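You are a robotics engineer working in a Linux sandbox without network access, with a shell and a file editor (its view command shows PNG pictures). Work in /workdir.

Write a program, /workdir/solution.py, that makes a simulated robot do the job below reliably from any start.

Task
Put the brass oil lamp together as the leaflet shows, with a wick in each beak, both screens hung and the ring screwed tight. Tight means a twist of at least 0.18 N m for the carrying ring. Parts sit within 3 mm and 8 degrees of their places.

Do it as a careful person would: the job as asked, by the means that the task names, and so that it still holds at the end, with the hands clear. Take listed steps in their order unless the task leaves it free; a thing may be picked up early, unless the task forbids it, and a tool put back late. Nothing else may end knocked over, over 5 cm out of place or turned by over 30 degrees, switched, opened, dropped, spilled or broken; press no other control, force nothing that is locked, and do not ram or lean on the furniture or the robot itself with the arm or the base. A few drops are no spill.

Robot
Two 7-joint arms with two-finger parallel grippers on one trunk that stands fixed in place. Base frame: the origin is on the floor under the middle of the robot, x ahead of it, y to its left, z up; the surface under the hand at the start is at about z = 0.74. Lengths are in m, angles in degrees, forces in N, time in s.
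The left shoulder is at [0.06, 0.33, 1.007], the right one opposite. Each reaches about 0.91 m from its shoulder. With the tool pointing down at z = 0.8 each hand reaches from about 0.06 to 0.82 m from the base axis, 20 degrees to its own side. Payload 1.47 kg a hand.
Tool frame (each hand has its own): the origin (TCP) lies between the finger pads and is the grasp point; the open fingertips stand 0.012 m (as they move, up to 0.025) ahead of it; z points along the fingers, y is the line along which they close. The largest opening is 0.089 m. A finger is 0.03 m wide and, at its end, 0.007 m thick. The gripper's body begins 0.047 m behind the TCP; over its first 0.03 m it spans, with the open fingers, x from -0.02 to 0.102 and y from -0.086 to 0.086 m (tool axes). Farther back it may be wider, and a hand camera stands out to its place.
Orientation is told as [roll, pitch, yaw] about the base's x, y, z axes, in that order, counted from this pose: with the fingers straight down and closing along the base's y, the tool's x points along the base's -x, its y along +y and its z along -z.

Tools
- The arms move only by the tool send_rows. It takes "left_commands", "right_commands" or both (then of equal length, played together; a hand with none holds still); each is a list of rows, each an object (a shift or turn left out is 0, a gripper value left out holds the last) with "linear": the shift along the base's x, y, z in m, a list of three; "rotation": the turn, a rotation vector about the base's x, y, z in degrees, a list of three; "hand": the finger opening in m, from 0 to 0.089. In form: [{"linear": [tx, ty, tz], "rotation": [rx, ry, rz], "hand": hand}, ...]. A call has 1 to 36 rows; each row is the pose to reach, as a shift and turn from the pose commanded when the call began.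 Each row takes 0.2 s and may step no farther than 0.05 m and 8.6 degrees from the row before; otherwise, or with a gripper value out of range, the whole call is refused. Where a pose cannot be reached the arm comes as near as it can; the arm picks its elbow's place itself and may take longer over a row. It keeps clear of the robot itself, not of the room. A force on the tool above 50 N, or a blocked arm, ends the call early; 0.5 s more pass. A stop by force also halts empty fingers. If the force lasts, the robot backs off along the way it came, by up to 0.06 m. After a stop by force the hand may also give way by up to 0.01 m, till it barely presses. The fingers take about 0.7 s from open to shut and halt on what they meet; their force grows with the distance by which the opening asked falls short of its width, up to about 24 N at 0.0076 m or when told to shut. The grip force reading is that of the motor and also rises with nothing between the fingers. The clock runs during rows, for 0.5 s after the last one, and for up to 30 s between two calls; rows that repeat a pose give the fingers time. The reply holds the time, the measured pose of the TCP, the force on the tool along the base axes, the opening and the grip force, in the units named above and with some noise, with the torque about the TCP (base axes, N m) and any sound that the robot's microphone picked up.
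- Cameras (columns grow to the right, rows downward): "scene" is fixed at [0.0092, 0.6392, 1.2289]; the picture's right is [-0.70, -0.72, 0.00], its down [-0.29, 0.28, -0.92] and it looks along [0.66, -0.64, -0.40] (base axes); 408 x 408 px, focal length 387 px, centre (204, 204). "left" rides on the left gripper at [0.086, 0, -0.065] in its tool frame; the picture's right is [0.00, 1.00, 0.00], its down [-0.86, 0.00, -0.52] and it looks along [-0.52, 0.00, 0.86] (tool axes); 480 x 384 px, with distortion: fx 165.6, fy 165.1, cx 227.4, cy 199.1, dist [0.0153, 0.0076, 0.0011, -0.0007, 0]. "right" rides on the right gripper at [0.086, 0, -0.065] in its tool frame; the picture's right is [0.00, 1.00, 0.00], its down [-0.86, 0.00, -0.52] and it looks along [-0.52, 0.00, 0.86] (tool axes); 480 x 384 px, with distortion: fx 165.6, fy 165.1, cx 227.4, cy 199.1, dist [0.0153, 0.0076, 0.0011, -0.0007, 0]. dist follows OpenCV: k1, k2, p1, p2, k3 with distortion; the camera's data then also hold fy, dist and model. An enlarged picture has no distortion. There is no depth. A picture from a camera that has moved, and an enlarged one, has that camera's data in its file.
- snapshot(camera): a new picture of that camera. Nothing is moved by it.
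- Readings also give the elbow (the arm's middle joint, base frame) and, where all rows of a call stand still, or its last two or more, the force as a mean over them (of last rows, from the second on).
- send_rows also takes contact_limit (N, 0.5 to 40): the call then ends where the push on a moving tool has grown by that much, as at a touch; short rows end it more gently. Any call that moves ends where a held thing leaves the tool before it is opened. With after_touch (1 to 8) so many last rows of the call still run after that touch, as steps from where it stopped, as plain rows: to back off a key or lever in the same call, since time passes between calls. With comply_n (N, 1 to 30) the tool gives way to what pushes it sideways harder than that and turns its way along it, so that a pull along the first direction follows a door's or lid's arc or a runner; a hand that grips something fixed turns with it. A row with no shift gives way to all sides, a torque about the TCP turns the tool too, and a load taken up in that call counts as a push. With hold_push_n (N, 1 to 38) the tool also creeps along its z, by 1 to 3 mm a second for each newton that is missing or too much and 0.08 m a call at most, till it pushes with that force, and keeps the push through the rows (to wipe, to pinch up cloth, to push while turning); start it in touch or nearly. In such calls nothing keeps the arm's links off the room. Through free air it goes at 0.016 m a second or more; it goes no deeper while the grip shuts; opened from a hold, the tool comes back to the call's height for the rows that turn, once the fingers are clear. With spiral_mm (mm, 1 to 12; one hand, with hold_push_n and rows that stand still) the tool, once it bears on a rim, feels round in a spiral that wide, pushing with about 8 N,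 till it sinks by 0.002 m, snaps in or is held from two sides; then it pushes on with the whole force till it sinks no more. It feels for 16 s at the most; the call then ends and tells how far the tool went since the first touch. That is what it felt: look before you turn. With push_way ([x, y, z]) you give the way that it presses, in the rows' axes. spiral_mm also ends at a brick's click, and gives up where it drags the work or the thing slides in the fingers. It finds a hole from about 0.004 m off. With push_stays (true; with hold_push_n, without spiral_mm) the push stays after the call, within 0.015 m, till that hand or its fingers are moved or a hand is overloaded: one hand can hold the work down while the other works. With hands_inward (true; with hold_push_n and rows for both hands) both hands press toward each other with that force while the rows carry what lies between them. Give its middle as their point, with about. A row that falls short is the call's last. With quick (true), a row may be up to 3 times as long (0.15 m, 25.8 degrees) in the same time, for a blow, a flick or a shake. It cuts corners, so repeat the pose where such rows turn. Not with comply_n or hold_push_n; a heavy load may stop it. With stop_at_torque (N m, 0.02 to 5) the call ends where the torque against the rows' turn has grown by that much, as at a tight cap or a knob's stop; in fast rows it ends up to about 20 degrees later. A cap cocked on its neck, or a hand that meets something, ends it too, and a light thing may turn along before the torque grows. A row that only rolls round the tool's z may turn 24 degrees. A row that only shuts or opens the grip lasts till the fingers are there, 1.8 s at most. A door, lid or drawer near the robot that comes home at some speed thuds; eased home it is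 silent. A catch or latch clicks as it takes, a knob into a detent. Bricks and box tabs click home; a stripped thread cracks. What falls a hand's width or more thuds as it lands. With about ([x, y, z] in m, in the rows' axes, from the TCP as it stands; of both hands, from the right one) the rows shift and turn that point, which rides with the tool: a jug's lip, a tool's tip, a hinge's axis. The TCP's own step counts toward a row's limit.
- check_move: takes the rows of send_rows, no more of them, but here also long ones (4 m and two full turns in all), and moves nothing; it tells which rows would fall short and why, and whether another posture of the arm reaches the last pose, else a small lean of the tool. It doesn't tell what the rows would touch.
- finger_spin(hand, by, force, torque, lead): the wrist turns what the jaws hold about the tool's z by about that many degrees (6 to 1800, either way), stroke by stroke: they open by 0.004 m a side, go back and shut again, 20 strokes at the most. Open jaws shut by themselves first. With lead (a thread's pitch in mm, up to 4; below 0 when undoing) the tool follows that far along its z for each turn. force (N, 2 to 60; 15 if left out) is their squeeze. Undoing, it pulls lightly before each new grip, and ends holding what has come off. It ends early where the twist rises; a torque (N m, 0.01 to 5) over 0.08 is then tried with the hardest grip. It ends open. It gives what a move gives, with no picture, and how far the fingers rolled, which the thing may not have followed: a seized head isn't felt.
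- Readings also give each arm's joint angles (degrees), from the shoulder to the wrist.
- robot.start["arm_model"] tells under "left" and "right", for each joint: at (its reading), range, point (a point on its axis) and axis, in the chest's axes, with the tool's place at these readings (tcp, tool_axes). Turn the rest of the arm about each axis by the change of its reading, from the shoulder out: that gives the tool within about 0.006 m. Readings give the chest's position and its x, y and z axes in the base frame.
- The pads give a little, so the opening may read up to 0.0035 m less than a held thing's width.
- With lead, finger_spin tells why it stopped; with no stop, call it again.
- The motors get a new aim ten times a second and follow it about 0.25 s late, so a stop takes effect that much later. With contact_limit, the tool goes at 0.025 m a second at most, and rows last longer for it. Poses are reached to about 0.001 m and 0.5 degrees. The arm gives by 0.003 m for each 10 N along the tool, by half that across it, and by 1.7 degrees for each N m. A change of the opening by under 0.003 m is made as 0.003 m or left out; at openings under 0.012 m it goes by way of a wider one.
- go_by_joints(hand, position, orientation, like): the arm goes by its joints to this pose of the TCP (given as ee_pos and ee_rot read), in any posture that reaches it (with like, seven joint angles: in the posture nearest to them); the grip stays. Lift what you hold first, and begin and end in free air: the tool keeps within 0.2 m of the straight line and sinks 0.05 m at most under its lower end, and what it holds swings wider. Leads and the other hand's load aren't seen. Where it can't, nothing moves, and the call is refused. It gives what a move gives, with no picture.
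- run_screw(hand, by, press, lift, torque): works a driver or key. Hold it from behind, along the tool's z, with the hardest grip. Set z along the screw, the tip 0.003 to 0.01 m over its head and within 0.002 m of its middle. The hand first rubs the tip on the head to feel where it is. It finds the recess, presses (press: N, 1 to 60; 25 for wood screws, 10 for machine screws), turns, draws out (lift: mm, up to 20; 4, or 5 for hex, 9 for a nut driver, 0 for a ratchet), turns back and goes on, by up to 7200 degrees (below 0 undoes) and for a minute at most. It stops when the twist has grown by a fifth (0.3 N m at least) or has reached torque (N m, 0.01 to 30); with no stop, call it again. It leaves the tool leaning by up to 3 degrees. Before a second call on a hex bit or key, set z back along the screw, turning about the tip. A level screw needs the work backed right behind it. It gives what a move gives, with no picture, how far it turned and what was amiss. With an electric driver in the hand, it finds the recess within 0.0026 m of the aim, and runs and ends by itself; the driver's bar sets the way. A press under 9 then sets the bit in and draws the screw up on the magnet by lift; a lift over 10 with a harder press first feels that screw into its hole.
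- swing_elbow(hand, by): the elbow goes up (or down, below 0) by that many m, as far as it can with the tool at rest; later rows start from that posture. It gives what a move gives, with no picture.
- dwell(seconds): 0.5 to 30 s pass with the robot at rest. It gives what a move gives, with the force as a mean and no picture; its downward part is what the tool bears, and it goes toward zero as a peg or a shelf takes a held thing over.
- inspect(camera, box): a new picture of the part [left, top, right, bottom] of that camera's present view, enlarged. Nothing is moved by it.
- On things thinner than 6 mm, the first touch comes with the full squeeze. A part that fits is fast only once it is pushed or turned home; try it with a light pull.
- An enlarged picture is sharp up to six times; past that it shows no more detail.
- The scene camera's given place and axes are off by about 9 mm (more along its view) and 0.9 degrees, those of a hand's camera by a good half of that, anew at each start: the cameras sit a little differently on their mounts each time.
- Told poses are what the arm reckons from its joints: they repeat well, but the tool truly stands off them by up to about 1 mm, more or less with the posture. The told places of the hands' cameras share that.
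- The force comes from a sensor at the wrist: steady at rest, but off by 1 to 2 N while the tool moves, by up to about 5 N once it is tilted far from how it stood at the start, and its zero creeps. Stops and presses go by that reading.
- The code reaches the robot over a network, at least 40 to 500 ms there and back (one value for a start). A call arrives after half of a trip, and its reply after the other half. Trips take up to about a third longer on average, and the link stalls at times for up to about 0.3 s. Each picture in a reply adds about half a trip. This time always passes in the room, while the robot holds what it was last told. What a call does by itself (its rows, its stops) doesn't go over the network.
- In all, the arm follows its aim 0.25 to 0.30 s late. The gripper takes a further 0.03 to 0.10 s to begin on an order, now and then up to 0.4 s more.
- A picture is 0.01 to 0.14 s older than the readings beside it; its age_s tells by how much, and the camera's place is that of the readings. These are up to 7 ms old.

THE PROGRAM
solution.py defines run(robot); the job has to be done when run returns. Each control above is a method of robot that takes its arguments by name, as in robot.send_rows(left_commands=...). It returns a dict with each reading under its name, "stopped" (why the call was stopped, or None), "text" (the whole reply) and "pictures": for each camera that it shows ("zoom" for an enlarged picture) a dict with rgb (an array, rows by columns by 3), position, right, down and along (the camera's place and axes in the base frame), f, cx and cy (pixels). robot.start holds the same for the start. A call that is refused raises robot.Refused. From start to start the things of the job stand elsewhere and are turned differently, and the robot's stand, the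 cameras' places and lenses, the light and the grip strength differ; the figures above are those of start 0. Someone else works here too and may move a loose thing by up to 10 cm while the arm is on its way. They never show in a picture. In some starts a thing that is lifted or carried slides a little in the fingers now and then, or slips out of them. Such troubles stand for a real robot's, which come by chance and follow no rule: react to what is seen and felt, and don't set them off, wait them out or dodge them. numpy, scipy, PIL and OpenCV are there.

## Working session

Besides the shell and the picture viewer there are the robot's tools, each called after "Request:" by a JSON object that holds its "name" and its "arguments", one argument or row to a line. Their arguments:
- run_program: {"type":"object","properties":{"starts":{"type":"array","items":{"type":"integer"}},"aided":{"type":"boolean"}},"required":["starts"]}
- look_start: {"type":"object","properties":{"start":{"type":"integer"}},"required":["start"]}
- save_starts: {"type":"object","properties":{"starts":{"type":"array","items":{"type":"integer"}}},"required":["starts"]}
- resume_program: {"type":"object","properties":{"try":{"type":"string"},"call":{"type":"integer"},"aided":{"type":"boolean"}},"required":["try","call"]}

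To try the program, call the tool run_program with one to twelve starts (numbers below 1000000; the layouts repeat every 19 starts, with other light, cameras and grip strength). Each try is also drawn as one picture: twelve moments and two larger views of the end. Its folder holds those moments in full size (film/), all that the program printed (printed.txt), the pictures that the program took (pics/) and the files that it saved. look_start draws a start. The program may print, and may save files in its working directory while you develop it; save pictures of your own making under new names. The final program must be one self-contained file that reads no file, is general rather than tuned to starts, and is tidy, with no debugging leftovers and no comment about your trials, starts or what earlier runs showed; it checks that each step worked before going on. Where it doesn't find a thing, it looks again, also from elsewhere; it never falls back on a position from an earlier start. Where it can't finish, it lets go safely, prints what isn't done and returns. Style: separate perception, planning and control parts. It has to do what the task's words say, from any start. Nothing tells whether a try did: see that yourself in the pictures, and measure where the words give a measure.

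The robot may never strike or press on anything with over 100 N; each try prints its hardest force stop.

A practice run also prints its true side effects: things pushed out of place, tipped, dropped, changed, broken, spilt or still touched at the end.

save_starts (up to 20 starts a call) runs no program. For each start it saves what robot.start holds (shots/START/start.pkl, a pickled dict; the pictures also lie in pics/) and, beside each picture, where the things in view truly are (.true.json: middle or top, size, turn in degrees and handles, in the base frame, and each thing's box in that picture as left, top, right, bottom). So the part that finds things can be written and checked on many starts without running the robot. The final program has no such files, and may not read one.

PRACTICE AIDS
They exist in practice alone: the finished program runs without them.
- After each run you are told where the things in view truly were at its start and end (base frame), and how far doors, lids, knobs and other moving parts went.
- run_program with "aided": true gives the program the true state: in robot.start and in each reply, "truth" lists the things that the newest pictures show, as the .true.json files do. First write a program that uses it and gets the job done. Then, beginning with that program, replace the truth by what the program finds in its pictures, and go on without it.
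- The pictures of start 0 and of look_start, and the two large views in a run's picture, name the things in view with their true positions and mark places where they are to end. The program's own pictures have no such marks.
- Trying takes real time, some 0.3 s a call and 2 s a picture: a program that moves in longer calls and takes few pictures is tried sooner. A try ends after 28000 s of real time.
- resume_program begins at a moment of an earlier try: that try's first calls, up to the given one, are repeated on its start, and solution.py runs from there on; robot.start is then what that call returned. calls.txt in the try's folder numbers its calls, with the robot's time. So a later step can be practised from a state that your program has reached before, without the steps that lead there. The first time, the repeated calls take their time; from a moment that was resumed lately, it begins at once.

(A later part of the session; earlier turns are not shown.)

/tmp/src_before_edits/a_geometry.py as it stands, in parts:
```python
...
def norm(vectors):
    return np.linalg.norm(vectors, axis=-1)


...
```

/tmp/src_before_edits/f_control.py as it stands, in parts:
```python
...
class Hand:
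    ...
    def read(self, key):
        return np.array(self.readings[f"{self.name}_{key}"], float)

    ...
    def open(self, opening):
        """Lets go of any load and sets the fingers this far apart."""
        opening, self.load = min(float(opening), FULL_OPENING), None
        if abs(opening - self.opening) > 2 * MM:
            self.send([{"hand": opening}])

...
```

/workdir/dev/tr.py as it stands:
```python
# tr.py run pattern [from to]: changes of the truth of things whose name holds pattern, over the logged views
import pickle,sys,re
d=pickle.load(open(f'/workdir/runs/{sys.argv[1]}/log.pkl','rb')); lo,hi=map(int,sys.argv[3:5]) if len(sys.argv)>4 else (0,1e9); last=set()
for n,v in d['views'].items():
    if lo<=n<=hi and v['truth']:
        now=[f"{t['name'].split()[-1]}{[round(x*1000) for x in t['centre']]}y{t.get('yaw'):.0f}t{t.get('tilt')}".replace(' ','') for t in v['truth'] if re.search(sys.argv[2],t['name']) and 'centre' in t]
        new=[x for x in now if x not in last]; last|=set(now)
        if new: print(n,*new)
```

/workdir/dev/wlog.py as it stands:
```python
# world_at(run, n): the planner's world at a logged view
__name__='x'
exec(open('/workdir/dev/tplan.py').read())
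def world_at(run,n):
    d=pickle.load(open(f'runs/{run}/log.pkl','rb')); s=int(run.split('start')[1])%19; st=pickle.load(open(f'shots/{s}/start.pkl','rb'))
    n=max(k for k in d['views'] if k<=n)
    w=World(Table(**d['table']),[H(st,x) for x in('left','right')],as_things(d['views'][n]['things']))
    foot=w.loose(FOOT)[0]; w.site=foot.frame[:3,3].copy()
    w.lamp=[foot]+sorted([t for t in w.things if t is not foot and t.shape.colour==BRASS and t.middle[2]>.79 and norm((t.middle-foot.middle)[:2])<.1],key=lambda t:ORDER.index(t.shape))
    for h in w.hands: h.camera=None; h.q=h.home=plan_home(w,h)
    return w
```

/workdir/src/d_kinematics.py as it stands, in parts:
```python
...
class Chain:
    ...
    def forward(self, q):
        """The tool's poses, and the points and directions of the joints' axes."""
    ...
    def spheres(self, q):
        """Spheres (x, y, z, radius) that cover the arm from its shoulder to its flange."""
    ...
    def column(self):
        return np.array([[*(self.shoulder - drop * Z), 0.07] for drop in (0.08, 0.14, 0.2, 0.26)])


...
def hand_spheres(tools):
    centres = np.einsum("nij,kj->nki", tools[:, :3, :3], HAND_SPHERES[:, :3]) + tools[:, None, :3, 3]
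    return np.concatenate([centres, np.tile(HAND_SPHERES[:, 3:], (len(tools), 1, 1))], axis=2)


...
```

```bash
cd /workdir && sed -n 290,405p runs/027_start23/log.txt | grep -v " zoom " | cut -c1-200; python3 dev/tr.py 027_start23 cover
```

```text
  216 t462 r rows n=3 P[387.9  37.2 934.9] F[ 0.  -0.2  0.5] T[3. 0. 2.] g11.5 
  217 t467 r rows n=27 contact_limit=4.5 P[388.7  37.6 913.5] F[-0.1 -0.1  1.2] T[ 1. -2.  2.] g11.5 STOP stopped in row 23 (right hand): the force on the tool changed by as much as was asked; the com
  218 t469 r rows n=1 P[387.7  37.1 913.7] F[ 0.1 -0.1  0.7] T[1. 3. 2.] g27.6 
  219 t471 r rows n=6 P[387.9  37.6 978.8] F[ 0.  -0.1  0.4] T[1. 1. 3.] g27.6 
LAMP#40 | foot [ 0.1 -0.7] | font -1.0 
SEATED wick holder None d[ 0.  -0.   0.1] r[-0.1  0.1 -0.1] s0.40/5
MOUNT_NEXT wick holder
PLAN_CLEARING 
PICK <right grip [4] cost 0.2 at [ 511.7 -176.6  769.2] z[-0.   0.3 -1. ]> 
  222 t475 r joints  P[ 439.4  -18.4 1100. ] F[ 0.  -0.4  0.7] T[4. 0. 2.] g27.6 
  223 t478 r joints dq [ 3.9 -0.2 -4.1  0.2  1.1  0.1 -0.6] P[ 511.2 -176.8  854.4] F[0.5 0.1 0.5] T[-4.  7.  4.] g27.6 
  224 t480 r rows n=1 P[ 511.8 -176.3  854.5] F[0.7 0.1 0.5] T[-4.  9.  5.] g63.6 
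CONFIRM screen True d[ 1.1 -0.5  0. ] r[ 0.  -0.   0.7]
  226 t483 r rows n=11 contact_limit=4 P[ 513.  -177.5  807.5] F[0.6 0.2 0.7] T[-6.  9.  5.] g63.6 
CONFIRM screen True d[-0.1  0.7  0. ] r[ 0.  -0.   0.7]
  228 t487 r rows n=12 contact_limit=4 P[ 512.7 -176.5  768.8] F[0.5 0.  0.4] T[-1.  7.  4.] g63.6 
  229 t489 r rows n=1 P[ 512.8 -176.6  769.1] F[0.6 0.1 0.8] T[-3.  9.  5.] g48.0 
  230 t492 r rows n=9 P[ 512.4 -176.5  854.4] F[ 0.9 -0.2  0.1] T[ 2. 13.  6.] g48.0 
PUT_DOWN <right grip [] cost 0.0 at [ 584.3 -106.6  769. ] z[-0.3 -0.1 -1. ]> 
  231 t495 r joints  P[ 584.4 -106.1  844.6] F[ 0.2 -0.4  0.6] T[5. 0. 1.] g48.0 
  232 t500 r rows n=23 contact_limit=3 P[ 584.3 -107.1  769.7] F[ 0.3 -0.2  1.3] T[2. 4. 2.] g48.0 STOP stopped in row 22 (right hand): the force on the tool changed by as much as was asked; the comma
  233 t502 r rows n=1 P[ 584.3 -107.1  769.7] F[ 0.1 -0.5  0.8] T[6. 0. 1.] g64.0 
  234 t504 r rows n=5 P[ 584.3 -106.7  843.4] F[ 0.1 -0.3  0.6] T[4. 0. 1.] g64.0 
CONFIRM screen True d[-0.5 -1.   0. ] r[-0.   0.  -0.1]
MOUNT_NEXT wick holder
PICK <right grip [6] cost 0.5 at [ 522.6 -216.   766.8] z[ 0.  0. -1.]> 
  236 t506 r rows n=1 P[ 584.5 -106.6  843.5] F[ 0.3 -0.4  0.9] T[6. 2. 1.] g28.1 
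  237 t510 r joints  P[ 523.1 -216.   852. ] F[0.4 0.  0.5] T[-1.  5.  2.] g28.1 
CONFIRM wick holder True d[ 1.  -0.3 -0. ] r[-0.   0.   0.2]
  239 t514 r rows n=11 contact_limit=4 P[ 523.5 -216.5  805.2] F[ 0.  -0.5  0.7] T[7. 0. 1.] g28.1 
CONFIRM wick holder True d[ 0.   0.1 -0. ] r[-0.  0.  0.]
  241 t518 r rows n=12 contact_limit=4 P[ 523.5 -216.3  766.4] F[ 0.  -0.2  0.4] T[2. 1. 2.] g28.1 
  242 t519 r rows n=1 P[ 523.4 -216.3  766.3] F[0.1 0.1 0.5] T[-1.  1.  1.] g11.5 
  243 t522 r rows n=9 P[ 523.9 -216.3  851.9] F[ 0.  -0.5  0.5] T[5. 1. 2.] g11.5 
PUT_ON <right grip [] cost 0.5 at [470.2 -52.2 904.2] z[-0.8  0.6  0.1]> 
  244 t529 r joints  P[ 321.1 -117.  1020.4] F[ 2.1 -1.4  0.7] T[ 4.  6. -2.] g11.5 
  245 t532 r joints  P[470.9 -52.7 969.1] F[ 2.8 -2.1  0.2] T[-8. -9.  0.] g11.5 
LOCATE#46 holder d[ 0.1 -0.4  1.2] r[0. 0. 0.] s0.57/23 | foot [ 0.5 -0.4] | font 0.1 
  248 t536 r rows n=9 P[471.9 -52.5 929.8] F[ 3.1 -1.8  0.4] T[ -9. -12.   8.] g11.5 
LOCATE#47 holder d[ 0.  -0.1  0.3] r[-0.  0.  0.] s0.94/18 | foot [-0.   0.4] | font -0.3 
  251 t539 r rows n=3 P[471.7 -52.6 924.6] F[ 3.4 -1.6  0.2] T[ -6. -11.  11.] g11.5 
  252 t542 r rows n=27 contact_limit=4.5 P[472.  -52.7 912.7] F[ 3.  -1.8  0.2] T[-8. -9.  6.] g11.5 STOP stopped in row 12 (right hand): the force on the tool changed by as much as was asked; the com
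  253 t560 r rows n=2 hold_push_n=5 spiral_mm=2.5 push_way=[0, 0, -1] P[473.3 -52.8 902. ] F[ 2.1 -0.4  4.6] T[-2. -7.  4.] g11.5 
  254 t562 r rows n=1 P[473.2 -52.8 902. ] F[ 2.7 -1.7  0.5] T[ -9. -13.   5.] g27.6 
  255 t564 r rows n=6 P[473.8 -54.4 965.2] F[ 3.  -1.9  0.6] T[-10. -13.   7.] g27.6 
LAMP#48 | foot [-1.   0.3] | font 0.5 
SEATED wick holder True d[-0.   0.  -0.3] r[ 0.1  0.1 -0.4] s0.93/14
MOUNT_NEXT cover
PICK <left grip [2] cost 0.4 at [760.4 156.6 785.4] z[ 0.3 -0.3 -0.9]> 
  258 t571 r joints  P[ 309.9 -380.  1109.9] F[0.4 0.1 0.7] T[-2.  6.  3.] g27.6 
  259 t573 r rows n=1 P[ 310.2 -380.  1109.9] F[0.8 0.2 0.9] T[-5. 11.  5.] g88.3 
  260 t574 l rows n=1 P[ 310.   379.6 1110.2] F[ 0.   0.3 -0.2] T[-5.  0.  0.] g37.2 
  261 t578 l joints  P[760.4 156.7 870.2] F[ 0.2 -0.2 -0.4] T[-2.  2.  0.] g37.2 
CONFIRM cover True d[0.1 0.8 0. ] r[ 0.  -0.  -0.2]
  263 t582 l rows n=11 contact_limit=4 P[760.3 156.7 823.8] F[ 0.  -0.2  0. ] T[1. 1. 1.] g37.2 
CONFIRM cover True d[0.1 0.3 0. ] r[ 0.  0. -0.]
  265 t586 l rows n=12 contact_limit=4 P[760.5 158.6 785.8] F[-0.4 -0.1 -0.3] T[-2. -6.  3.] g37.2 
  266 t587 l rows n=1 P[760.4 158.6 785.7] F[-0.2  0.  -0.2] T[-5. -4.  3.] g19.9 
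  267 t588 l rows n=9 P[760.7 157.9 826.3] F[-0.1  0.  -0.1] T[-3. -1.  0.] g0.0 STOP stopped in row 5 (left hand): the held thing left the tool; the commanded pose is now the measured one
MISHAP in mount_next the cover slipped out of the fingers
TAKE_STOCK 
  268 t592 l joints  P[ 448.4  211.4 1062.3] F[ 0.2  0.2 -0.1] T[-3.  4.  1.] g0.0 
  269 t593 l rows n=1 P[ 448.3  211.3 1062.2] F[ 0.3  0.2 -0.1] T[-3.  5.  0.] g88.8 
  272 t596 l joints  P[ 575.5  157.9 1074.2] F[ 0.3  0.3 -0.3] T[-5.  3.  0.] g88.8 
  275 t602 l joints  P[ 696.9  195.6 1050.9] F[-0.1  0.1 -0.2] T[-3. -2.  0.] g88.8 
  278 t605 l joints  P[ 557.5  242.5 1060.9] F[-0.1  0.1  0.2] T[-2. -2.  1.] g88.8 
  281 t609 l joints  P[ 309.9  379.9 1109.8] F[ 0.   0.5 -0.5] T[-10.  -1.   0.] g88.8 
  282 t614 r joints  P[ 449.6 -266.5 1062.3] F[-0.1 -0.5  0.8] T[ 7. -2.  3.] g88.3 
  285 t619 r joints  P[ 576.3 -213.6 1075.5] F[-0.6 -0.1  1. ] T[ 0. -7.  2.] g88.3 
  288 t624 r joints  P[ 695.6 -252.7 1051. ] F[-0.3  0.   1.1] T[ 0. -3.  2.] g88.3 
  291 t627 r joints  P[ 555.3 -299.1 1060.7] F[0.1 0.  0.6] T[0. 2. 2.] g88.3 
SEATED cover True d[-0.1  0.3 -2.1] r[1.3 0.2 0.2] s0.73/26
STOCK missing []
MOUNT_NEXT screen arm
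PICK <right grip [0] cost 0.0 at [ 499.8 -501.   768.8] z[ 0.  0. -1.]> 
  294 t631 r rows n=1 P[ 555.4 -299.  1060.6] F[-0.1 -0.3  0.8] T[ 3. -1.  2.] g36.4 
  295 t633 r joints  P[ 499.8 -500.8  853.9] F[-0.5 -0.2  0.8] T[ 4. -8.  2.] g36.4 
CONFIRM screen arm True d[1.  1.6 0. ] r[ 0.  -0.  -0.1]
  297 t637 r rows n=12 contact_limit=4 P[ 501.1 -500.   807.3] F[-0.1 -0.2  1.4] T[ 3. -3.  3.] g36.4 
CONFIRM screen arm True d[0.2 0.2 0. ] r[ 0.  -0.   0.1]
  299 t641 r rows n=12 contact_limit=4 P[ 500.7 -498.7  768.1] F[-0.3 -0.3  1.1] T[ 3. -5.  2.] g36.4 
  300 t643 r rows n=1 P[ 500.7 -498.8  768.2] F[-0.4 -0.3  1.2] T[ 3. -5.  2.] g20.8 
  301 t645 r rows n=9 P[ 501.2 -499.1  853.8] F[-0.5 -0.1  0.9] T[ 1. -8.  2.] g0.0 STOP stopped in row 9 (right hand): the held thing left the tool; the commanded pose is now the measured one
4 cover[762,155,753]y-156t0
271 cover[765,155,753]y-156t0
```

```bash
cd /workdir && sed -n 405,450p runs/027_start25/log.txt | grep -v " zoom " | cut -c1-330
```

```text
PICK <right grip [57] cost 1.5 at [ 422.5 -284.1  768.7] z[-0.1 -0.  -1. ]> 
  296 t492 r joints  P[468.3 -86.2 940.4] F[-0.2  0.2 -0.3] T[-2. -1. -1.] g64.0 
  297 t494 r joints dq [ 6.5 -0.1 -6.5  0.1 -0.5 -0.   0.7] P[ 422.3 -283.4  854. ] F[-0.5  0.  -0.3] T[ 0. -7.  0.] g64.0 
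  298 t495 r rows n=1 P[ 422.  -284.5  853.8] F[ 0.2  0.4 -0.4] T[-6.  3.  1.] g80.1 
CONFIRM screen True d[ 0.7 -1.8 -0. ] r[0.  0.  0.2]
  300 t498 r rows n=12 contact_limit=4 P[ 423.8 -285.6  806.6] F[0.1 0.4 0. ] T[-6.  1.  0.] g80.1 
CONFIRM screen True d[ 0.1  0.1 -0. ] r[-0.   0.  -0.4]
  302 t502 r rows n=12 contact_limit=4 P[ 422.9 -285.3  768.6] F[ 0.3  0.2 -0.1] T[-4.  4. -1.] g80.1 
  303 t503 r rows n=1 P[ 422.9 -285.7  769.4] F[-0.1  0.4  0.8] T[-7.  0. -1.] g64.0 
  304 t506 r rows n=9 P[ 422.9 -285.7  853.3] F[-0.1  0.1 -0.2] T[-3. -1. -1.] g64.0 
PUT_ON <right grip [] cost 2.2 at [296.  137.3 914.4] z[ 1.  -0.2 -0.2]> 
  305 t510 r joints dq [-23.2  -0.1  23.4  -0.2  -0.1   0.2   0.1] P[ 405.9  -57.9 1099.9] F[ 0.   0.  -0.6] T[-1. -2.  0.] g64.0 
  306 t510 r joints dq [-60.3 -32.5  42.2 -10.4  11.6  28.    2. ] P[ 405.9  -57.9 1099.9] F[ 0.   0.  -0.6] T[-1. -2.  0.] g64.0 
  307 t511 r joints  P[ 372.4   48.6 1020.9] F[ 0.   0.  -0.2] T[3. 3. 0.] g64.0 
  308 t511 r joints dq [-33.5 -17.1  25.   -5.4   4.9  14.8   1.3] P[ 372.4   48.6 1020.9] F[ 0.   0.  -0.2] T[3. 3. 0.] g64.0 
  309 t511 r joints dq [-16.8  -8.6  12.5  -2.7   2.5   7.4   0.6] P[ 372.4   48.6 1020.9] F[ 0.   0.  -0.2] T[3. 3. 0.] g64.0 
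  310 t512 r joints  P[ 357.9   70.8 1010.5] F[-0.2 -0.2 -0.1] T[3. 2. 3.] g64.0 
  311 t512 r joints dq [-11.6  -5.4  10.   -1.4  -0.    4.8   0.9] P[ 357.9   70.8 1010.5] F[-0.2 -0.2 -0.1] T[3. 2. 3.] g64.0 
  312 t513 r joints  P[ 349.6   82.3 1006.8] F[ 0.3 -0.3 -0.4] T[3. 0. 1.] g64.0 
  313 t513 r joints dq [-8.5 -3.8  8.2 -0.8 -1.   3.4  1. ] P[ 349.6   82.3 1006.8] F[ 0.3 -0.3 -0.4] T[3. 0. 1.] g64.0 
  314 t514 r rows n=4 P[ 347.    86.1 1005. ] F[ 0.1 -0.5 -0.5] T[ 3. -2.  7.] g64.0 
     >> right hand out of reach, approached as far as the arm can: row 3 (row 3: the arm would meet the other arm; short by 0.007 m and 2.0 degrees)
  315 t514 r joints dq [-25.  -11.7  21.   -3.6   1.   10.8   1.8] P[ 347.    86.1 1005. ] F[ 0.1 -0.5 -0.5] T[ 3. -2.  7.] g64.0 
     >> right hand out of reach, approached as far as the arm can: row 3 (row 3: the arm would meet the other arm; short by 0.007 m and 2.0 degrees)
  316 t514 r joints dq [-12.5  -5.9  10.5  -1.8   0.5   5.4   0.9] P[ 347.    86.1 1005. ] F[ 0.1 -0.5 -0.5] T[ 3. -2.  7.] g64.0 
     >> right hand out of reach, approached as far as the arm can: row 3 (row 3: the arm would meet the other arm; short by 0.007 m and 2.0 degrees)
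  317 t514 r joints dq [-6.3 -2.9  5.2 -0.9  0.3  2.7  0.4] P[ 347.    86.1 1005. ] F[ 0.1 -0.5 -0.5] T[ 3. -2.  7.] g64.0 
     >> right hand out of reach, approached as far as the arm can: row 3 (row 3: the arm would meet the other arm; short by 0.007 m and 2.0 degrees)
  318 t516 r rows n=3 P[ 347.1   86.  1005. ] F[ 0.2 -0.2 -0.4] T[2. 1. 2.] g64.0 
     >> right hand out of reach, approached as far as the arm can: row 1 (row 1: the arm would meet the other arm; short by 0.005 m and 1.0 degrees)
MISHAP in put_on the right hand did not get where it was sent
MISHAP in mount_next the right hand did not get where it was sent
UNLOAD right 
PUT_DOWN <right grip [] cost 1.1 at [ 390.7 -103.5  769.4] z[ 0.  -0.1 -1. ]> 
  319 t519 r joints dq [-4.5  0.   4.5 -0.1 -0.   0.3  0.1] P[ 378.2   -4.8 1099.5] F[ 0.2 -0.6  0. ] T[8. 4. 4.] g64.0 
  320 t521 r joints  P[ 390.6 -103.4  940.7] F[ 0.2  0.1 -0.3] T[-1.  3. -1.] g64.0 
  321 t522 r joints  P[ 390.5 -103.7  844.1] F[ 0.1  0.1 -0.3] T[-3.  2. -1.] g64.0 
  322 t527 r rows n=23 contact_limit=3 P[ 390.9 -102.7  769.1] F[ 0.2 -0.1  0.4] T[ 0.  2. -1.] g64.0 STOP stopped in row 23 (right hand): the force on the tool changed by as much as was asked; the commanded pose now lies on the row's line, as far along as the tool got
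  323 t528 r rows n=1 P[ 390.9 -102.7  769.1] F[ 0.  -0.1  0.3] T[ 1.  0. -1.] g79.6 
  324 t530 r rows n=6 P[ 390.5 -104.2  844.4] F[-0.1 -0.4  0.1] T[ 5. -1. -1.] g79.6 
CONFIRM screen True d[-0.1 -0.2 -0. ] r[-0.   0.   0.3]
TAKE_STOCK 
  326 t532 r joints  P[ 309.9 -380.5 1110.2] F[0.1 0.1 0.1] T[-2.  2. -1.] g79.6 
```

```bash
cd /workdir && cat src/d_kinematics.py; cat dev/tplan.py
```

```text
# ======================================================================================
# Planning: the arms' kinematics and the robot's shape
# ======================================================================================

AMPLE = 0.03  # gaps are counted up to this width
FULL_OPENING = 0.089


class Chain:
    """Kinematics of one arm. Joint angles come in stacks, one posture a row."""

    def __init__(self, model, chest):
        self.zero = np.radians(model["at"])
        self.low, self.high = np.radians(model["range"]).T
        self.points = carry(chest, model["point"])
        self.axes = unit(np.array(model["axis"], float) @ chest[:3, :3].T)
        tool_axes = Rotation.from_matrix(np.array(model["tool_axes"]).T).as_matrix()
        self.tool = chest @ pose(model["tcp"], tool_axes)
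        self.skews = np.cross(np.eye(3), self.axes[:, None])
        self.shoulder = self.points[0]
        self.sense, self.roll_sense = np.sign(self.axes[0, 2]), np.sign(self.axes[6] @ self.tool[:3, 2])

    def forward(self, q):
        """The tool's poses, and the points and directions of the joints' axes."""
        change = (np.atleast_2d(q) - self.zero)[..., None, None]
        turns = np.eye(3) + np.sin(change) * self.skews + (1 - np.cos(change)) * (self.skews @ self.skews)
        count = len(turns)
        points, axes = np.empty((2, count, 7, 3))
        turn, place, previous = np.tile(np.eye(3), (count, 1, 1)), self.points[0], self.points[0]
        for i in range(7):
            place = place + turn @ (self.points[i] - previous)
            points[:, i], axes[:, i], previous = place, turn @ self.axes[i], self.points[i]
            turn = turn @ turns[:, i]
        tools = np.tile(np.eye(4), (count, 1, 1))
        tools[:, :3, :3] = turn @ self.tool[:3, :3]
        tools[:, :3, 3] = place + turn @ (self.tool[:3, 3] - previous)
        return tools, points, axes

    def track(self, q, goals, rounds=3):
        """Least joint motion towards the goals, as the robot follows rows. Also tells which arrived."""
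        q = np.array(np.atleast_2d(q), float)
        for done in range(rounds + 1):
            tools, points, axes = self.forward(q)
            error = np.hstack([goals[:, :3, 3] - tools[:, :3, 3], 0.3 * turn_between(tools, goals)])
            if done == rounds or norm(error).max() < 0.1 * MM:
                break
            rates = np.concatenate([np.cross(axes, tools[:, None, :3, 3] - points), 0.3 * axes], axis=2)
            gram = np.swapaxes(rates, 1, 2) @ rates + 2e-5 * np.eye(6)
            step = (rates @ np.linalg.solve(gram, error[..., None]))[..., 0]
            q += step * np.minimum(1, 0.45 / np.maximum(abs(step).max(axis=1, keepdims=True), 1e-9))
        return q, norm(error) < 0.5 * MM

    def postures(self, goals):
        """Elbow-up postures that reach the goals, with the index of the goal that each reaches."""
        goals = np.asarray(goals)
        swivels = np.radians([(0, 10), (40, 30), (-40, 30), (40, -30), (-40, -30), (75, 45), (-75, 45)])
        index = np.repeat(np.arange(len(goals)), len(swivels))
        goals, (swivel, lean) = goals[index], np.tile(swivels, (len(goals), 1)).T
        wrist = goals[:, :3, 3] - 0.25 * goals[:, :3, 2] - self.shoulder
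        q = np.tile(np.radians([0, 0, 0, 100, 0, 70, 0]), (len(goals), 1))
        q[:, 0] = self.sense * np.arctan2(wrist[:, 1], wrist[:, 0]) + swivel
        q[:, 1], q[:, 2] = lean, -swivel
        for _ in range(2):
            tools, _, axes = self.forward(q)
            q[:, 6] += np.sum(turn_between(tools, goals) * axes[:, 6], axis=1)
        q, arrived = self.track(q, goals, rounds=16)
        q[:, 6] = wrap(q[:, 6])
        keep = arrived & (self.slack(q) > 0)
        return q[keep], index[keep]

    def slack(self, q):
        """How far postures are from the joints' ends, a stretched elbow and a straight or folded wrist."""
        low = np.maximum(self.low + 5 * DEG, np.radians([-180, -100, -180, 36, -135, 6, -180]))
        high = np.minimum(self.high - 5 * DEG, np.radians([180, 100, 180, 169, 135, 168, 180]))
        return np.minimum(q - low, high - q).min(axis=-1)

    def spheres(self, q):
        """Spheres (x, y, z, radius) that cover the arm from its shoulder to its flange."""
        tools, points, axes = self.forward(q)
        shoulder, upper, elbow, wrist, hub = (points[:, i] for i in (0, 2, 3, 4, 6))
        forearm = wrist - 0.17 * axes[:, 4] * np.sign(np.sum(axes[:, 4] * (wrist - elbow), axis=1))[:, None]
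        flange = tools[:, :3, 3] - 0.17 * tools[:, :3, 2]
        spheres = []
        for a, b, radii in ((shoulder, upper, (0.105, 0.095, 0.07, 0.07)), (elbow, forearm, (0.092, 0.088, 0.07)),
                            (forearm, wrist, (0.055, 0.055, 0.06, 0.068)), (wrist, hub, (0.068, 0.052, 0.052)),
                            (hub, flange, (0.052, 0.047, 0.047))):
            for i, radius in enumerate(radii):
                spheres.append(np.c_[a + (b - a) * i / (len(radii) - 1), np.full(len(a), radius)])
        return tools, np.stack(spheres, axis=1)

    def column(self):
        return np.array([[*(self.shoulder - drop * Z), 0.07] for drop in (0.08, 0.14, 0.2, 0.26)])


def fingertip(opening):
    """How far the fingertips stand ahead of the tool's origin."""
    return np.sqrt(0.055 ** 2 - (opening / 2 - 0.009) ** 2) - 0.0302


def hand_boxes(opening):
    """The gripper as boxes in the tool's frame: their poses and half sizes. The pads come first."""
    half, tip = opening / 2 / MM, fingertip(opening) / MM
    finger = [(16, half, half + 7, tip - 41, tip), (9, half + 7, half + 14, tip - 45, tip - 6),
              (14, half + 2, half + 24, tip - 62, tip - 41), (8, half + 18, half + 47, tip - 98, tip - 54),
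              (14, 13 + max(half - 11, 0) / 2, half + 14, -50, tip - 50)]
    spans = [((-x, x), sorted((side * y0, side * y1)), (z0, z1)) for x, y0, y1, z0, z1 in finger for side in (1, -1)]
    spans += [((-23, 23), (-51, 51), (-62, -47)), ((-28, 28), (-51, 51), (-90, -62)),
              ((-36, 36), (-50, 50), (-150, -90)), ((-56, -28), (-17, 17), (-116, -79))]
    spans = np.array(spans) * MM
    poses = [pose(middle) for middle in spans.mean(axis=2)]
    poses += [pose((0.088, 0, -0.079)) @ spin(Y, -31 * DEG), pose((0.056, 0, -0.103)) @ spin(Y, -33 * DEG)]
    halves = np.vstack([np.diff(spans)[..., 0] / 2, (0.015, 0.015, 0.015), (0.028, 0.007, 0.005)])
    return np.array(poses), halves


HAND_SPHERES = np.array([(0, 0, -0.115, 0.065), (0, 0.04, -0.06, 0.05), (0, -0.04, -0.06, 0.05), (0, 0.035, -0.005, 0.035),
                         (0, -0.035, -0.005, 0.035), (0.088, 0, -0.079, 0.028), (0.055, 0, -0.1, 0.025)])


def hand_spheres(tools):
    centres = np.einsum("nij,kj->nki", tools[:, :3, :3], HAND_SPHERES[:, :3]) + tools[:, None, :3, 3]
    return np.concatenate([centres, np.tile(HAND_SPHERES[:, 3:], (len(tools), 1, 1))], axis=2)


@cache
def hand_shape(opening_mm):
    return Shape("hand", None, box_corners(hand_boxes(opening_mm * MM)).reshape(-1, 8, 3), grain=4 * MM)


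def box_corners(boxes):
    poses, halves = boxes
    return ((CORNERS * halves[:, None]) @ np.swapaxes(poses[:, :3, :3], 1, 2) + poses[:, None, :3, 3]).reshape(-1, 3)


def box_gap(tools, boxes, cloud):
    """The gap between boxes that ride on the tool and a cloud of small spheres, for each tool pose."""
    poses, halves = boxes
    corners = box_corners(boxes)
    low, high = np.float32([corners.min(axis=0) - AMPLE, corners.max(axis=0) + AMPLE])[..., None]
    turns = np.float32(np.concatenate(poses[:, :3, :3], axis=1).T)
    shifts, halves = np.float32([np.einsum("bi,bij->bj", poses[:, :3, 3], poses[:, :3, :3]), halves])[..., None]
    middles, span = tools[:, :3, 3], norm(corners).max() + AMPLE
    gaps = np.full(len(tools), AMPLE)
    if len(tools) == 0 or len(cloud) == 0:
        return gaps
    cloud = cloud[np.all((cloud[:, :3] > middles.min(axis=0) - span) & (cloud[:, :3] < middles.max(axis=0) + span), axis=1)]
    points = cloud[:, :3].T.astype(np.float32)
    for i, tool in enumerate(tools.astype(np.float32)):
        local = tool[:3, :3].T @ (points - tool[:3, 3:])
        inside = np.flatnonzero(np.all((local > low) & (local < high), axis=0))
        if len(inside):
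            beyond = np.maximum(abs((turns @ local[:, inside]).reshape(len(poses), 3, -1) - shifts) - halves, 0)
            gaps[i] = min(AMPLE, (np.sqrt((beyond ** 2).sum(axis=1).min(axis=0)) - cloud[inside, 3]).min())
    return gaps


class Space:
    """The room as one arm meets it: the table, the walls, the other arm's links and two clouds of things.

    `work` is what the hand is meant to come close to; gaps to it count threefold.
    """

    def __init__(self, chain, table, other_arm, things, work):
        self.chain, self.table, self.other_arm, self.things, self.work = chain, table, other_arm, things, work
        self.tree = cKDTree(np.vstack([things, work])[::11, :3])

    def wall_gap(self, points):
        return np.minimum(points[..., 1] - self.table.right, self.table.back - points[..., 0]) - 0.012

    def floor_gap(self, tools, boxes):
        """How high the boxes stay over the table, for each tool pose."""
        return (tools[:, 2, :3] @ box_corners(boxes).T).min(axis=1) + tools[:, 2, 3] - self.table.top

    def hand_gap(self, tools, boxes):
        """The gap between the boxes and the things and walls, for each tool pose."""
        walls = self.wall_gap(box_corners(boxes) @ np.swapaxes(tools[:, :3, :3], 1, 2) + tools[:, None, :3, 3])
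        return np.min([walls.min(axis=1), box_gap(tools, boxes, self.things), 3 * box_gap(tools, boxes, self.work)], axis=0)

    def arm_gap(self, q):
        """The gap between the arm's links and everything else, the robot included, for each posture."""
        tools, links = self.chain.spheres(q)
        hand = hand_spheres(tools)
        own = np.concatenate([links[:, :4], np.tile(self.chain.column(), (len(links), 1, 1))], axis=1)
        room = np.minimum(self.wall_gap(links), links[..., 2] - self.table.top) - links[..., 3]
        things = self.tree.query(links[:, 2:, :3], eps=0.03, distance_upper_bound=0.14)[0] - links[:, 2:, 3] - 0.008
        gaps = [room.min(axis=1), things.min(axis=1),
                sphere_gap(hand, self.other_arm) - 0.02, sphere_gap(links, self.other_arm) - 0.02,
                sphere_gap(np.concatenate([hand, links[:, 10:]], axis=1), own) + 0.02,
                sphere_gap(hand[:, 5:], links[:, 5:10]) + 0.01]
        return np.minimum(np.min(gaps, axis=0), AMPLE)


def sphere_gap(a, b):
    """The least gap between two sets of spheres, for each set of the stack a."""
    return (norm(a[:, :, None, :3] - b[..., None, :, :3]) - a[..., 3:] - b[..., None, :, 3]).min(axis=(1, 2))


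def joint_way(a, b, stride=2.5 * DEG):
    """Postures along the straight way in joint space; the outer joints move the hand less."""
    count = int(np.max(abs(b - a) * (1, 1, 0.8, 0.8, 0.5, 0.5, 0.3)) / stride) + 2
    return np.linspace(a, b, count)


def effort(a, b):
    return norm((b - a) * (1, 1, 0.8, 0.8, 0.5, 0.5, 0.35))


def plan_travel(space, start, goal, boxes):
    """Postures that lead from start to goal by straight joint moves through free space, or None."""
    chain = space.chain
    ends = np.array([start, goal])
    tools = chain.forward(ends)[0]

    def clearance(frames):
        return np.minimum(space.hand_gap(frames, boxes), space.floor_gap(frames, boxes))

    hand_ends, arm_ends = clearance(tools), space.arm_gap(ends)

    def free(a, b):
        way = joint_way(a, b)
        way_tools = chain.forward(way)[0]
        apart = norm(way_tools[:, None, :3, 3] - tools[:, :3, 3])
        need = np.minimum((hand_ends - 0.002 + 0.25 * apart).min(axis=1), 0.025)
        return (np.all(space.arm_gap(way) > min(arm_ends.min() - 0.004, 0.005))
                and np.all(clearance(way_tools) > need))

    if free(start, goal):
        return [goal]
    seeds = np.array([start, goal, (2 * start + goal) / 3, (start + 2 * goal) / 3])
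    seed_tools = chain.forward(seeds)[0]
    nodes, random = [start, goal], np.random.default_rng(0)
    for height in (0.12, 0.2, 0.28, 0.36):
        for pull in (0, 0.12):
            lifted = seed_tools.copy()
            lifted[:, 2, 3] = np.maximum(lifted[:, 2, 3], space.table.top + height)
            lifted[:, :3, 3] -= pull * unit((lifted[:, :3, 3] - chain.shoulder) * (1, 1, 0))
            nodes.extend(chain.track(seeds, lifted, rounds=8)[0])
    upright = np.radians([0, -10, 0, 100, 0, 85, 0]) + seeds * (1, 0, 1, 0, 0, 0, 1)
    nodes.extend(upright)
    nodes.extend(upright[random.integers(4, size=40)] + random.normal(size=(40, 7)) * 0.35)
    nodes = np.array(nodes)
    usable = (chain.slack(nodes) > -3 * DEG) & (space.arm_gap(nodes) > 0.005)
    usable &= clearance(chain.forward(nodes)[0]) > 0.02
    nodes = np.vstack([ends, nodes[2:][usable[2:]]])
    costs, proven = effort(nodes[:, None], nodes) + 0.25, set()
    for _ in range(150):
        route = cheapest_route(costs)
        if route is None:
            return None
        for leg in zip(route, route[1:]):
            if leg not in proven and not free(*nodes[list(leg)]):
                costs[leg] = costs[leg[::-1]] = np.inf
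                break
            proven.add(leg)
        else:
            return list(nodes[route[1:]])
    return None


def cheapest_route(costs):
    """The cheapest sequence of nodes from node 0 to node 1, or None."""
    before = shortest_path(costs, indices=0, return_predecessors=True)[1]
    route = [1]
    while route[0] > 0:
        route.insert(0, int(before[route[0]]))
    return route if route[0] == 0 else None

exec(open('/workdir/dev/lib.py').read())
class H:
    def __init__(s,st,n):
        s.name=n; s.side=1 if n=='left' else -1; s.chain=Chain(st['arm_model'][n],pose(st['chest position'])); s.opening=.089; s.load=None
        s.home=s.q=s.chain.postures([tool_pose([.3,s.side*.36,1.12],[0,0,180])])[0][0]
def world(s):
    d=pickle.load(open(f'dev/scene{s}.pkl','rb')); st=pickle.load(open(f'shots/{s}/start.pkl','rb'))
    w=World(Table(**d['table']),[H(st,n) for n in('left','right')],[Thing(NAMED[n],f) for n,f in d['things']]); w.lamp=w.loose(FOOT)
    for t in w.things:
        if t.shape is not LEAFLET: settle(t)
    for h in w.hands: h.camera=None; h.q=h.home=plan_home(w,h)
    return w
def do(w,p,seat):
    part=p.target; shape=part.shape; h=p.hand; h.load=part; q=plan_place(h,w.free_space(h,w.lamp),shape,seat,p.grip); out=f'{h.name[0]}{GRIPS[shape].index(p.grip)}/{p.cost:.1f}'
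    if not q or q.cost>PASSING:
        o=w.other(h); sp=w.free_space(o,w.lamp,[part]); on=[plan_place(o,sp,shape,seat,g) for g in GRIPS[shape]]
        m=plan_meeting(w,h,part,p.grip,on)
        if m: q=[x for x in on if x and x.grip is m[1].grip][0]; out+=f'>{GRIPS[shape].index(q.grip)}/{m[0].cost:.1f}'
    h.load=None
    if not q: return out+'/NOPLACE'
    if seat.host: part.frame=seat.frame; w.lamp.append(part)
    else: part.frame=q.way[-1]@inverse(q.grip.tool); settle(part)
    return out+f'/{q.cost:.1f}'
def sim(s,w=None):
    w=w or world(s); t0=time.time(); w.site,aside=choose_site(w); out=f'{s} site {w.site[:2]} aside {[a.shape.name for a in aside]}'
    for h in w.hands: h.q=h.home=plan_home(w,h)
    for a in aside: p=plan_aside(w,a); out+=' '+(do(w,*p) if p else 'NONE')
    if norm(w.site-w.lamp[0].frame[:3,3])>.002:
        p,lift=plan_shift(w); out+=f' shift {p and (p.hand.name[0],round(float(p.cost),1))} {lift:.3f}'; w.lamp[0].frame=pose(w.site)
    out+=' |'
    for _ in range(18):
        shape=next_shape(w)
        if not shape: break
        parts=w.loose(shape); seats=free_seats(w,shape); p=plan_fetch(w,parts,seats); tag=shape.name.split()[-1][:3]
        if not p: p=plan_clearing(w,parts,seats); tag+=f'!CLEAR({p and p[0].target.shape.name})'
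        if not p: parts[0].frame=seats[0].frame; w.lamp.append(parts[0]); out+=f' {tag}:NONE'
        else: out+=f' {tag}:'+do(w,*p)
    print(out,f't={time.time()-t0:.0f}',flush=True)
if __name__=='__main__':
    for s in map(int,sys.argv[1:]): sim(s)
```

```bash
cd /workdir && ls runs/027_start25; sed -n 305,319p runs/027_start25/calls.txt | cut -c1-400; grep -h "would meet" runs/*/log.txt | sed -E 's/.*\(row [0-9]+: //; s/; short.*//' | sort | uniq -c; grep -c "would meet" runs/*/log.txt | grep -v ":0"
```

```text
calls.txt
film
film.png
log.pkl
log.txt
pics
printed.txt
solution.py
305 509.9 s go_by_joints
306 511.3 s go_by_joints
307 512.3 s go_by_joints
308 513.3 s go_by_joints
309 514.5 s send_rows
310 515.5 s send_rows
311 519.3 s go_by_joints
312 521.1 s go_by_joints
313 522.2 s go_by_joints
314 527.4 s send_rows
315 528.3 s send_rows
316 530.1 s send_rows
317 530.2 s inspect
318 532.3 s go_by_joints
319 533.3 s send_rows
     29 the arm would meet the other arm
      2 the arm would meet the robot's body
runs/022_start6/log.txt:3
runs/026_start6/log.txt:1
runs/027_start25/log.txt:27
```

View /workdir/runs/027_start25/film.png

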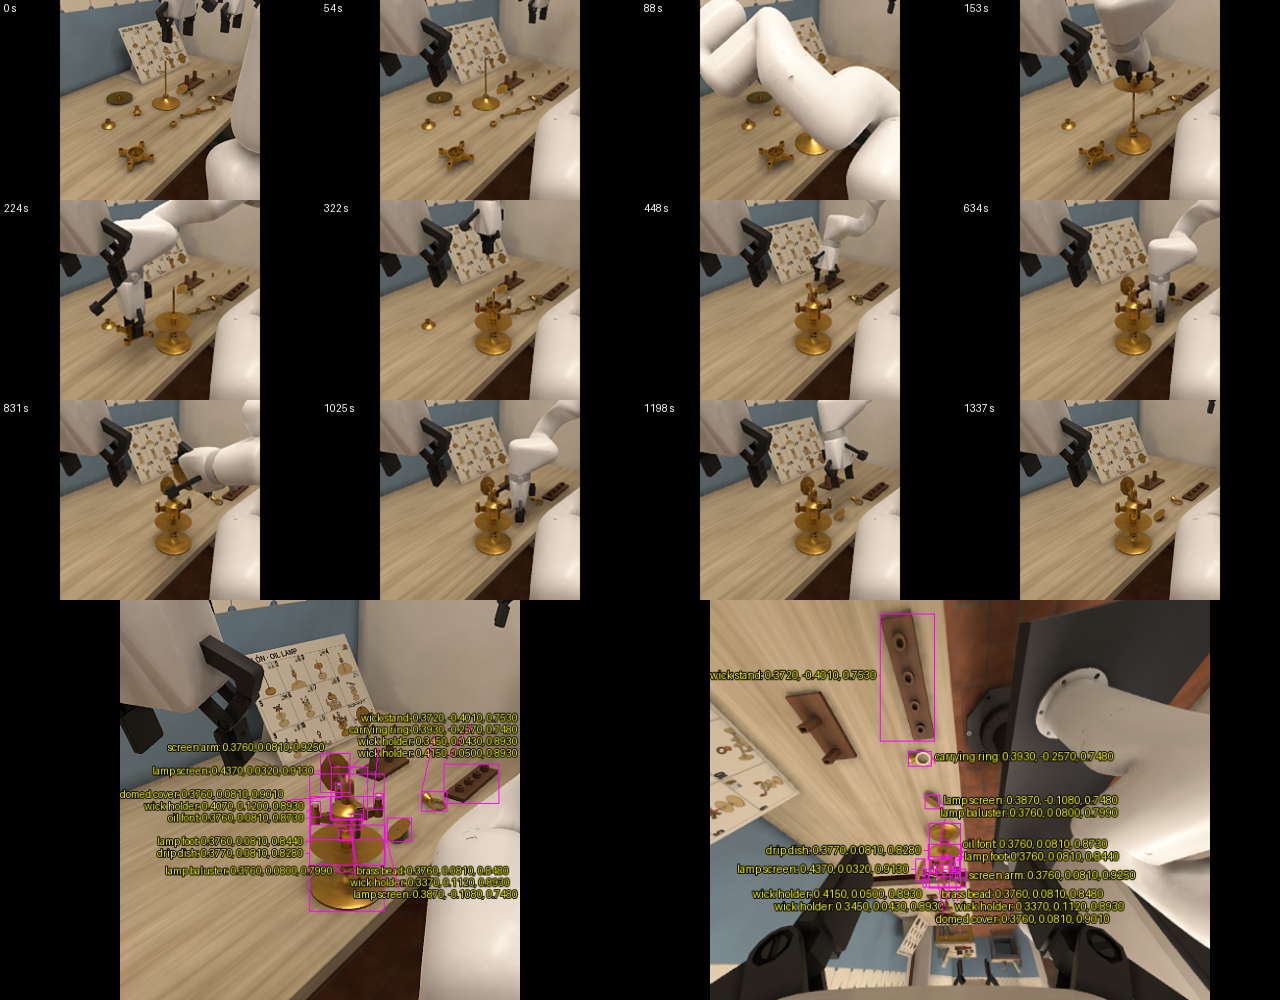

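```bash
cd /workdir && cat dev/mkexp.sh; cp solution.py /tmp/sol_dev.py; cat > solution.py <<'EOF'
def run(robot):
    s = robot.start
    for k in ("left_joint angles", "right_joint angles", "left_ee_pos", "left_ee_rot", "right_ee_pos", "right_ee_rot", "left_elbow", "right_elbow"):
        print(k, s.get(k))
EOF
grep -n "would meet" runs/022_start6/log.txt runs/026_start6/log.txt | cut -c1-250; sed -n 1,3p runs/027_start25/calls.txt
```

```text
#!/bin/bash
# mkexp.sh START exp.py : solution.py = src + model of START + exp.py (for resume experiments)
cd /workdir
python3 - "$1" > /tmp/model.py <<'PY'
import pickle,sys
st=pickle.load(open(f'/workdir/shots/{sys.argv[1]}/start.pkl','rb'))
print('_ST=',repr({k:st[k] for k in ('arm_model','chest position','chest axes')}))
PY
cat $(ls src/*.py | LC_ALL=C sort) /tmp/model.py $2 > solution.py; python3 -m py_compile solution.py; rm -rf __pycache__
runs/022_start6/log.txt:662:     >> right hand out of reach, approached as far as the arm can: row 14 (row 14: the arm would meet the other arm; short by 0.004 m and 0.0 degrees)
runs/022_start6/log.txt:664:     >> right hand out of reach, approached as far as the arm can: row 1, 2 (row 1: the arm would meet the robot's body; short by 0.0 m and 0.0 degrees)
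runs/022_start6/log.txt:667:     >> right hand out of reach, approached as far as the arm can: row 2 (row 2: the arm would meet the robot's body; short by 0.0 m and 0.0 degrees)
runs/026_start6/log.txt:787:     >> right hand out of reach, approached as far as the arm can: row 2 (row 2: the arm would meet the other arm; short by 0.007 m and 0.0 degrees)
1 0.8 s send_rows
2 1.6 s send_rows
3 3.4 s go_by_joints
```

Request:
{"name": "resume_program", "arguments": {
  "try": "runs/027_start25",
  "call": 310
}}

```text
start 25: the program ran to its end; ended at 515 s after 0 calls; force stops 0; side effects: ol screen1 is still touched; picture: runs/028_start25/film.png
truly, at the start (base frame, m): lamp foot middle [0.566, -0.114, 0.844], turned 144.0 degrees; lamp baluster middle [0.597, 0.03, 0.759], turned 35.0 degrees; drip dish middle [0.756, -0.015, 0.75], turned -171.0 degrees; brass bead middle [0.435, 0.003, 0.75], turned 138.0 degrees; oil font middle [0.416, 0.215, 0.755], turned 113.0 degrees; wick holder middle [0.498, -0.587, 0.757], turned 179.0 degrees; wick holder middle [0.546, -0.493, 0.757], turned -54.0 degrees; wick holder middle [0.38, -0.561, 0.757], turned -38.0 degrees; wick holder middle [0.515, -0.241, 0.757], turned 145.0 degrees; domed cover middle [0.629, 0.152, 0.753], turned 59.0 degrees; screen arm middle [0.41, -0.13, 0.751], turned 64.0 degrees; lamp screen middle [0.417, -0.282, 0.748], turned -45.0 degrees; lamp screen middle [0.576, -0.252, 0.746], turned 86.0 degrees; carrying ring middle [0.393, -0.257, 0.748], turned -102.0 degrees; wick stand middle [0.372, -0.401, 0.753], turned -90.0 degrees; screen rest middle [0.587, -0.35, 0.772], turned -90.0 degrees
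truly, at the end (base frame, m): lamp foot middle [0.376, 0.081, 0.844], turned 150.0 degrees; lamp baluster middle [0.376, 0.08, 0.799], turned -54.0 degrees; drip dish middle [0.377, 0.081, 0.828], turned 46.0 degrees; brass bead middle [0.376, 0.081, 0.848], turned 151.0 degrees; oil font middle [0.376, 0.081, 0.873], turned 51.0 degrees; wick holder middle [0.407, 0.12, 0.893], turned -98.0 degrees; wick holder middle [0.337, 0.112, 0.893], turned 99.0 degrees; wick holder middle [0.415, 0.05, 0.893], turned -38.0 degrees; wick holder middle [0.345, 0.043, 0.893], turned -172.0 degrees; domed cover middle [0.376, 0.081, 0.901], turned 38.0 degrees; screen arm middle [0.376, 0.081, 0.925], turned 141.0 degrees; lamp screen middle [0.364, 0.073, 0.999], turned 126.0 degrees; lamp screen middle [0.437, 0.032, 0.913], turned -39.0 degrees; carrying ring middle [0.393, -0.257, 0.748], turned -102.0 degrees
left_joint angles [-25.5, -41.3, -0.1, 129.1, 14.5, 95.5, 78.3]
right_joint angles [120.1, 21.2, -44.2, 110.9, -54.5, 79.7, 16.9]
left_ee_pos [0.3101, 0.3801, 1.1098]
left_ee_rot [-0.1, -14.9, -77.0]
right_ee_pos [0.3473, 0.0862, 1.0048]
right_ee_rot [69.0, -15.9, -108.1]
left_elbow [-0.0791, 0.264, 1.262]
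right_elbow [0.0211, -0.1901, 1.2671]
```

```bash
cd /workdir && cp /tmp/sol_dev.py solution.py && export OMP_NUM_THREADS=1 OPENBLAS_NUM_THREADS=1 && cat > /tmp/t1.py <<'EOF'
exec(open('/workdir/dev/wlog.py').read())
w=world_at('027_start25',300)
L,R=w.hands
ql=np.radians([-25.5, -41.3, -0.1, 129.1, 14.5, 95.5, 78.3]); qr=np.radians([120.1, 21.2, -44.2, 110.9, -54.5, 79.7, 16.9])
tl,ll=L.chain.spheres(ql); tr,lr=R.chain.spheres(qr)
np.set_printoptions(precision=3,suppress=True,linewidth=200)
print(tl[0,:3,3],tr[0,:3,3])
A=np.vstack([lr[0],hand_spheres(tr)[0]]); B=np.vstack([ll[0],L.chain.column(),hand_spheres(tl)[0]])
G=norm(A[:,None,:3]-B[None,:,:3])-A[:,None,3]-B[None,:,3]
for k in np.argsort(G.ravel())[:8]:
    i,j=np.unravel_index(k,G.shape); print(i,j,round(G[i,j],3),A[i],B[j])
print(L.chain.forward(ql)[1][0]); print(R.chain.forward(qr)[1][0])
EOF
python3 /tmp/t1.py; sed -n 655,668p runs/022_start6/log.txt | cut -c1-200; sed -n 780,790p runs/026_start6/log.txt | cut -c1-200
```

```text
[0.31 0.38 1.11] [0.347 0.086 1.005]
11 1 0.064 [0.123 0.117 1.13  0.068] [0.002 0.302 1.08  0.095]
10 1 0.064 [0.123 0.117 1.13  0.068] [0.002 0.302 1.08  0.095]
10 0 0.081 [0.123 0.117 1.13  0.068] [0.06  0.33  1.007 0.105]
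11 0 0.081 [0.123 0.117 1.13  0.068] [0.06  0.33  1.007 0.105]
16 0 0.083 [0.201 0.152 1.064 0.047] [0.06  0.33  1.007 0.105]
12 0 0.087 [0.171 0.131 1.093 0.052] [0.06  0.33  1.007 0.105]
15 0 0.09 [0.21  0.148 1.06  0.047] [0.06  0.33  1.007 0.105]
13 0 0.093 [0.218 0.144 1.057 0.052] [0.06  0.33  1.007 0.105]
[[ 0.06   0.33   1.007]
 [ 0.06   0.33   1.007]
 [-0.115  0.247  1.227]
 [-0.079  0.264  1.262]
 [ 0.227  0.411  1.352]
 [ 0.227  0.411  1.352]
 [ 0.301  0.417  1.254]]
[[ 0.06  -0.33   1.007]
 [ 0.06  -0.33   1.007]
 [ 0.007 -0.238  1.28 ]
 [ 0.021 -0.19   1.267]
 [ 0.123  0.117  1.13 ]
 [ 0.123  0.117  1.13 ]
 [ 0.218  0.144  1.057]]
LOCATE#96 screen d[-1.1  0.   1. ] r[ 0.   0.1 -0. ] s0.99/90 | foot [ 1.4 -0.2] | font 0.8 | arm 0.3 
  501 t806 r rows n=4 P[292.2 139.3 958.1] F[-0.3  0.  -0.4] T[1. 0. 2.] g48.0 
  502 t806 r zoom [86, 124, 351, 336] 
  503 t806 l zoom [179, 199, 259, 263] 
LOCATE#97 screen d[-0.6  0.3 -0.2] r[ 0.  -0.1 -0. ] s0.99/113 | foot [ 0.4 -0.1] | font 0.0 | arm -0.3 
  504 t808 r rows n=3 P[293.3 138.9 953.5] F[-0.3  0.  -0.3] T[ 1. -1.  1.] g48.0 
  505 t812 r rows n=35 contact_limit=4.5 P[293.3 139.3 939. ] F[-0.3 -0.1 -0.6] T[ 1. -2.  2.] g48.0 
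     >> right hand out of reach, approached as far as the arm can: row 14 (row 14: the arm would meet the other arm; short by 0.004 m and 0.0 degrees)
  506 t825 r rows n=2 hold_push_n=5 spiral_mm=2.5 push_way=[0, 0, -1] P[294.2 139.9 928.6] F[-0.2  0.1 -0.3] T[0. 1. 0.] g48.0 
     >> right hand out of reach, approached as far as the arm can: row 1, 2 (row 1: the arm would meet the robot's body; short by 0.0 m and 0.0 degrees)
  507 t826 r rows n=16 contact_limit=4.5 P[294.3 139.9 928.5] F[-0.1  0.  -0.3] T[1. 2. 1.] g48.0 STOP stopped in row 2 (left hand): the arm was blocked (upper arm on the other arm); the commanded pos
  508 t827 r rows n=2 hold_push_n=5 spiral_mm=4.5 push_way=[0, 0, -1] P[294.5 139.7 927.7] F[-1.2  0.5 -0.2] T[ 1. -2.  2.] g48.0 STOP stopped in row 2 (right hand): the arm was blocked (hand on the o
     >> right hand out of reach, approached as far as the arm can: row 2 (row 2: the arm would meet the robot's body; short by 0.0 m and 0.0 degrees)
  509 t828 r rows n=3 P[293.3 138.7 931.7] F[-1.8  1.1 -0.9] T[ 3.  3. -2.] g48.0 
  610 t1062 l zoom [180, 201, 260, 265] 
LOCATE#127 screen d[-1.2 -0.   1.3] r[ 0.  0. -0.] s0.64/166 | foot [0.3 0.3] | font -0.1 | arm -0.1 
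  611 t1064 r rows n=2 P[282.9 117.8 941.1] F[ 0.1  0.  -0.6] T[ 0. -1. -2.] g64.4 
  612 t1070 r rows n=31 contact_limit=4.5 P[282.7 118.3 915.8] F[0.2 0.1 1.5] T[-1. -8. -2.] g64.4 STOP stopped in row 26 (right hand): the force on the tool changed by as much as was asked; the comma
  613 t1074 r rows n=11 P[290.6 133.4 919.2] F[ 0.2 -0.2 -0.3] T[-2. -6. -1.] g64.4 
  614 t1075 r rows n=1 P[290.8 133.4 919.3] F[-0.1 -0.1 -0.3] T[ 0. -3.  0.] g80.0 
  615 t1076 r rows n=5 P[290.4 133.6 939.5] F[-0.6  0.4 -0.6] T[ 1.  2. -4.] g80.3 
     >> right hand out of reach, approached as far as the arm can: row 2 (row 2: the arm would meet the other arm; short by 0.007 m and 0.0 degrees)
MISHAP in put_on the right hand did not get where it was sent
MISHAP in mount_next the right hand did not get where it was sent
TAKE_STOCK 
```

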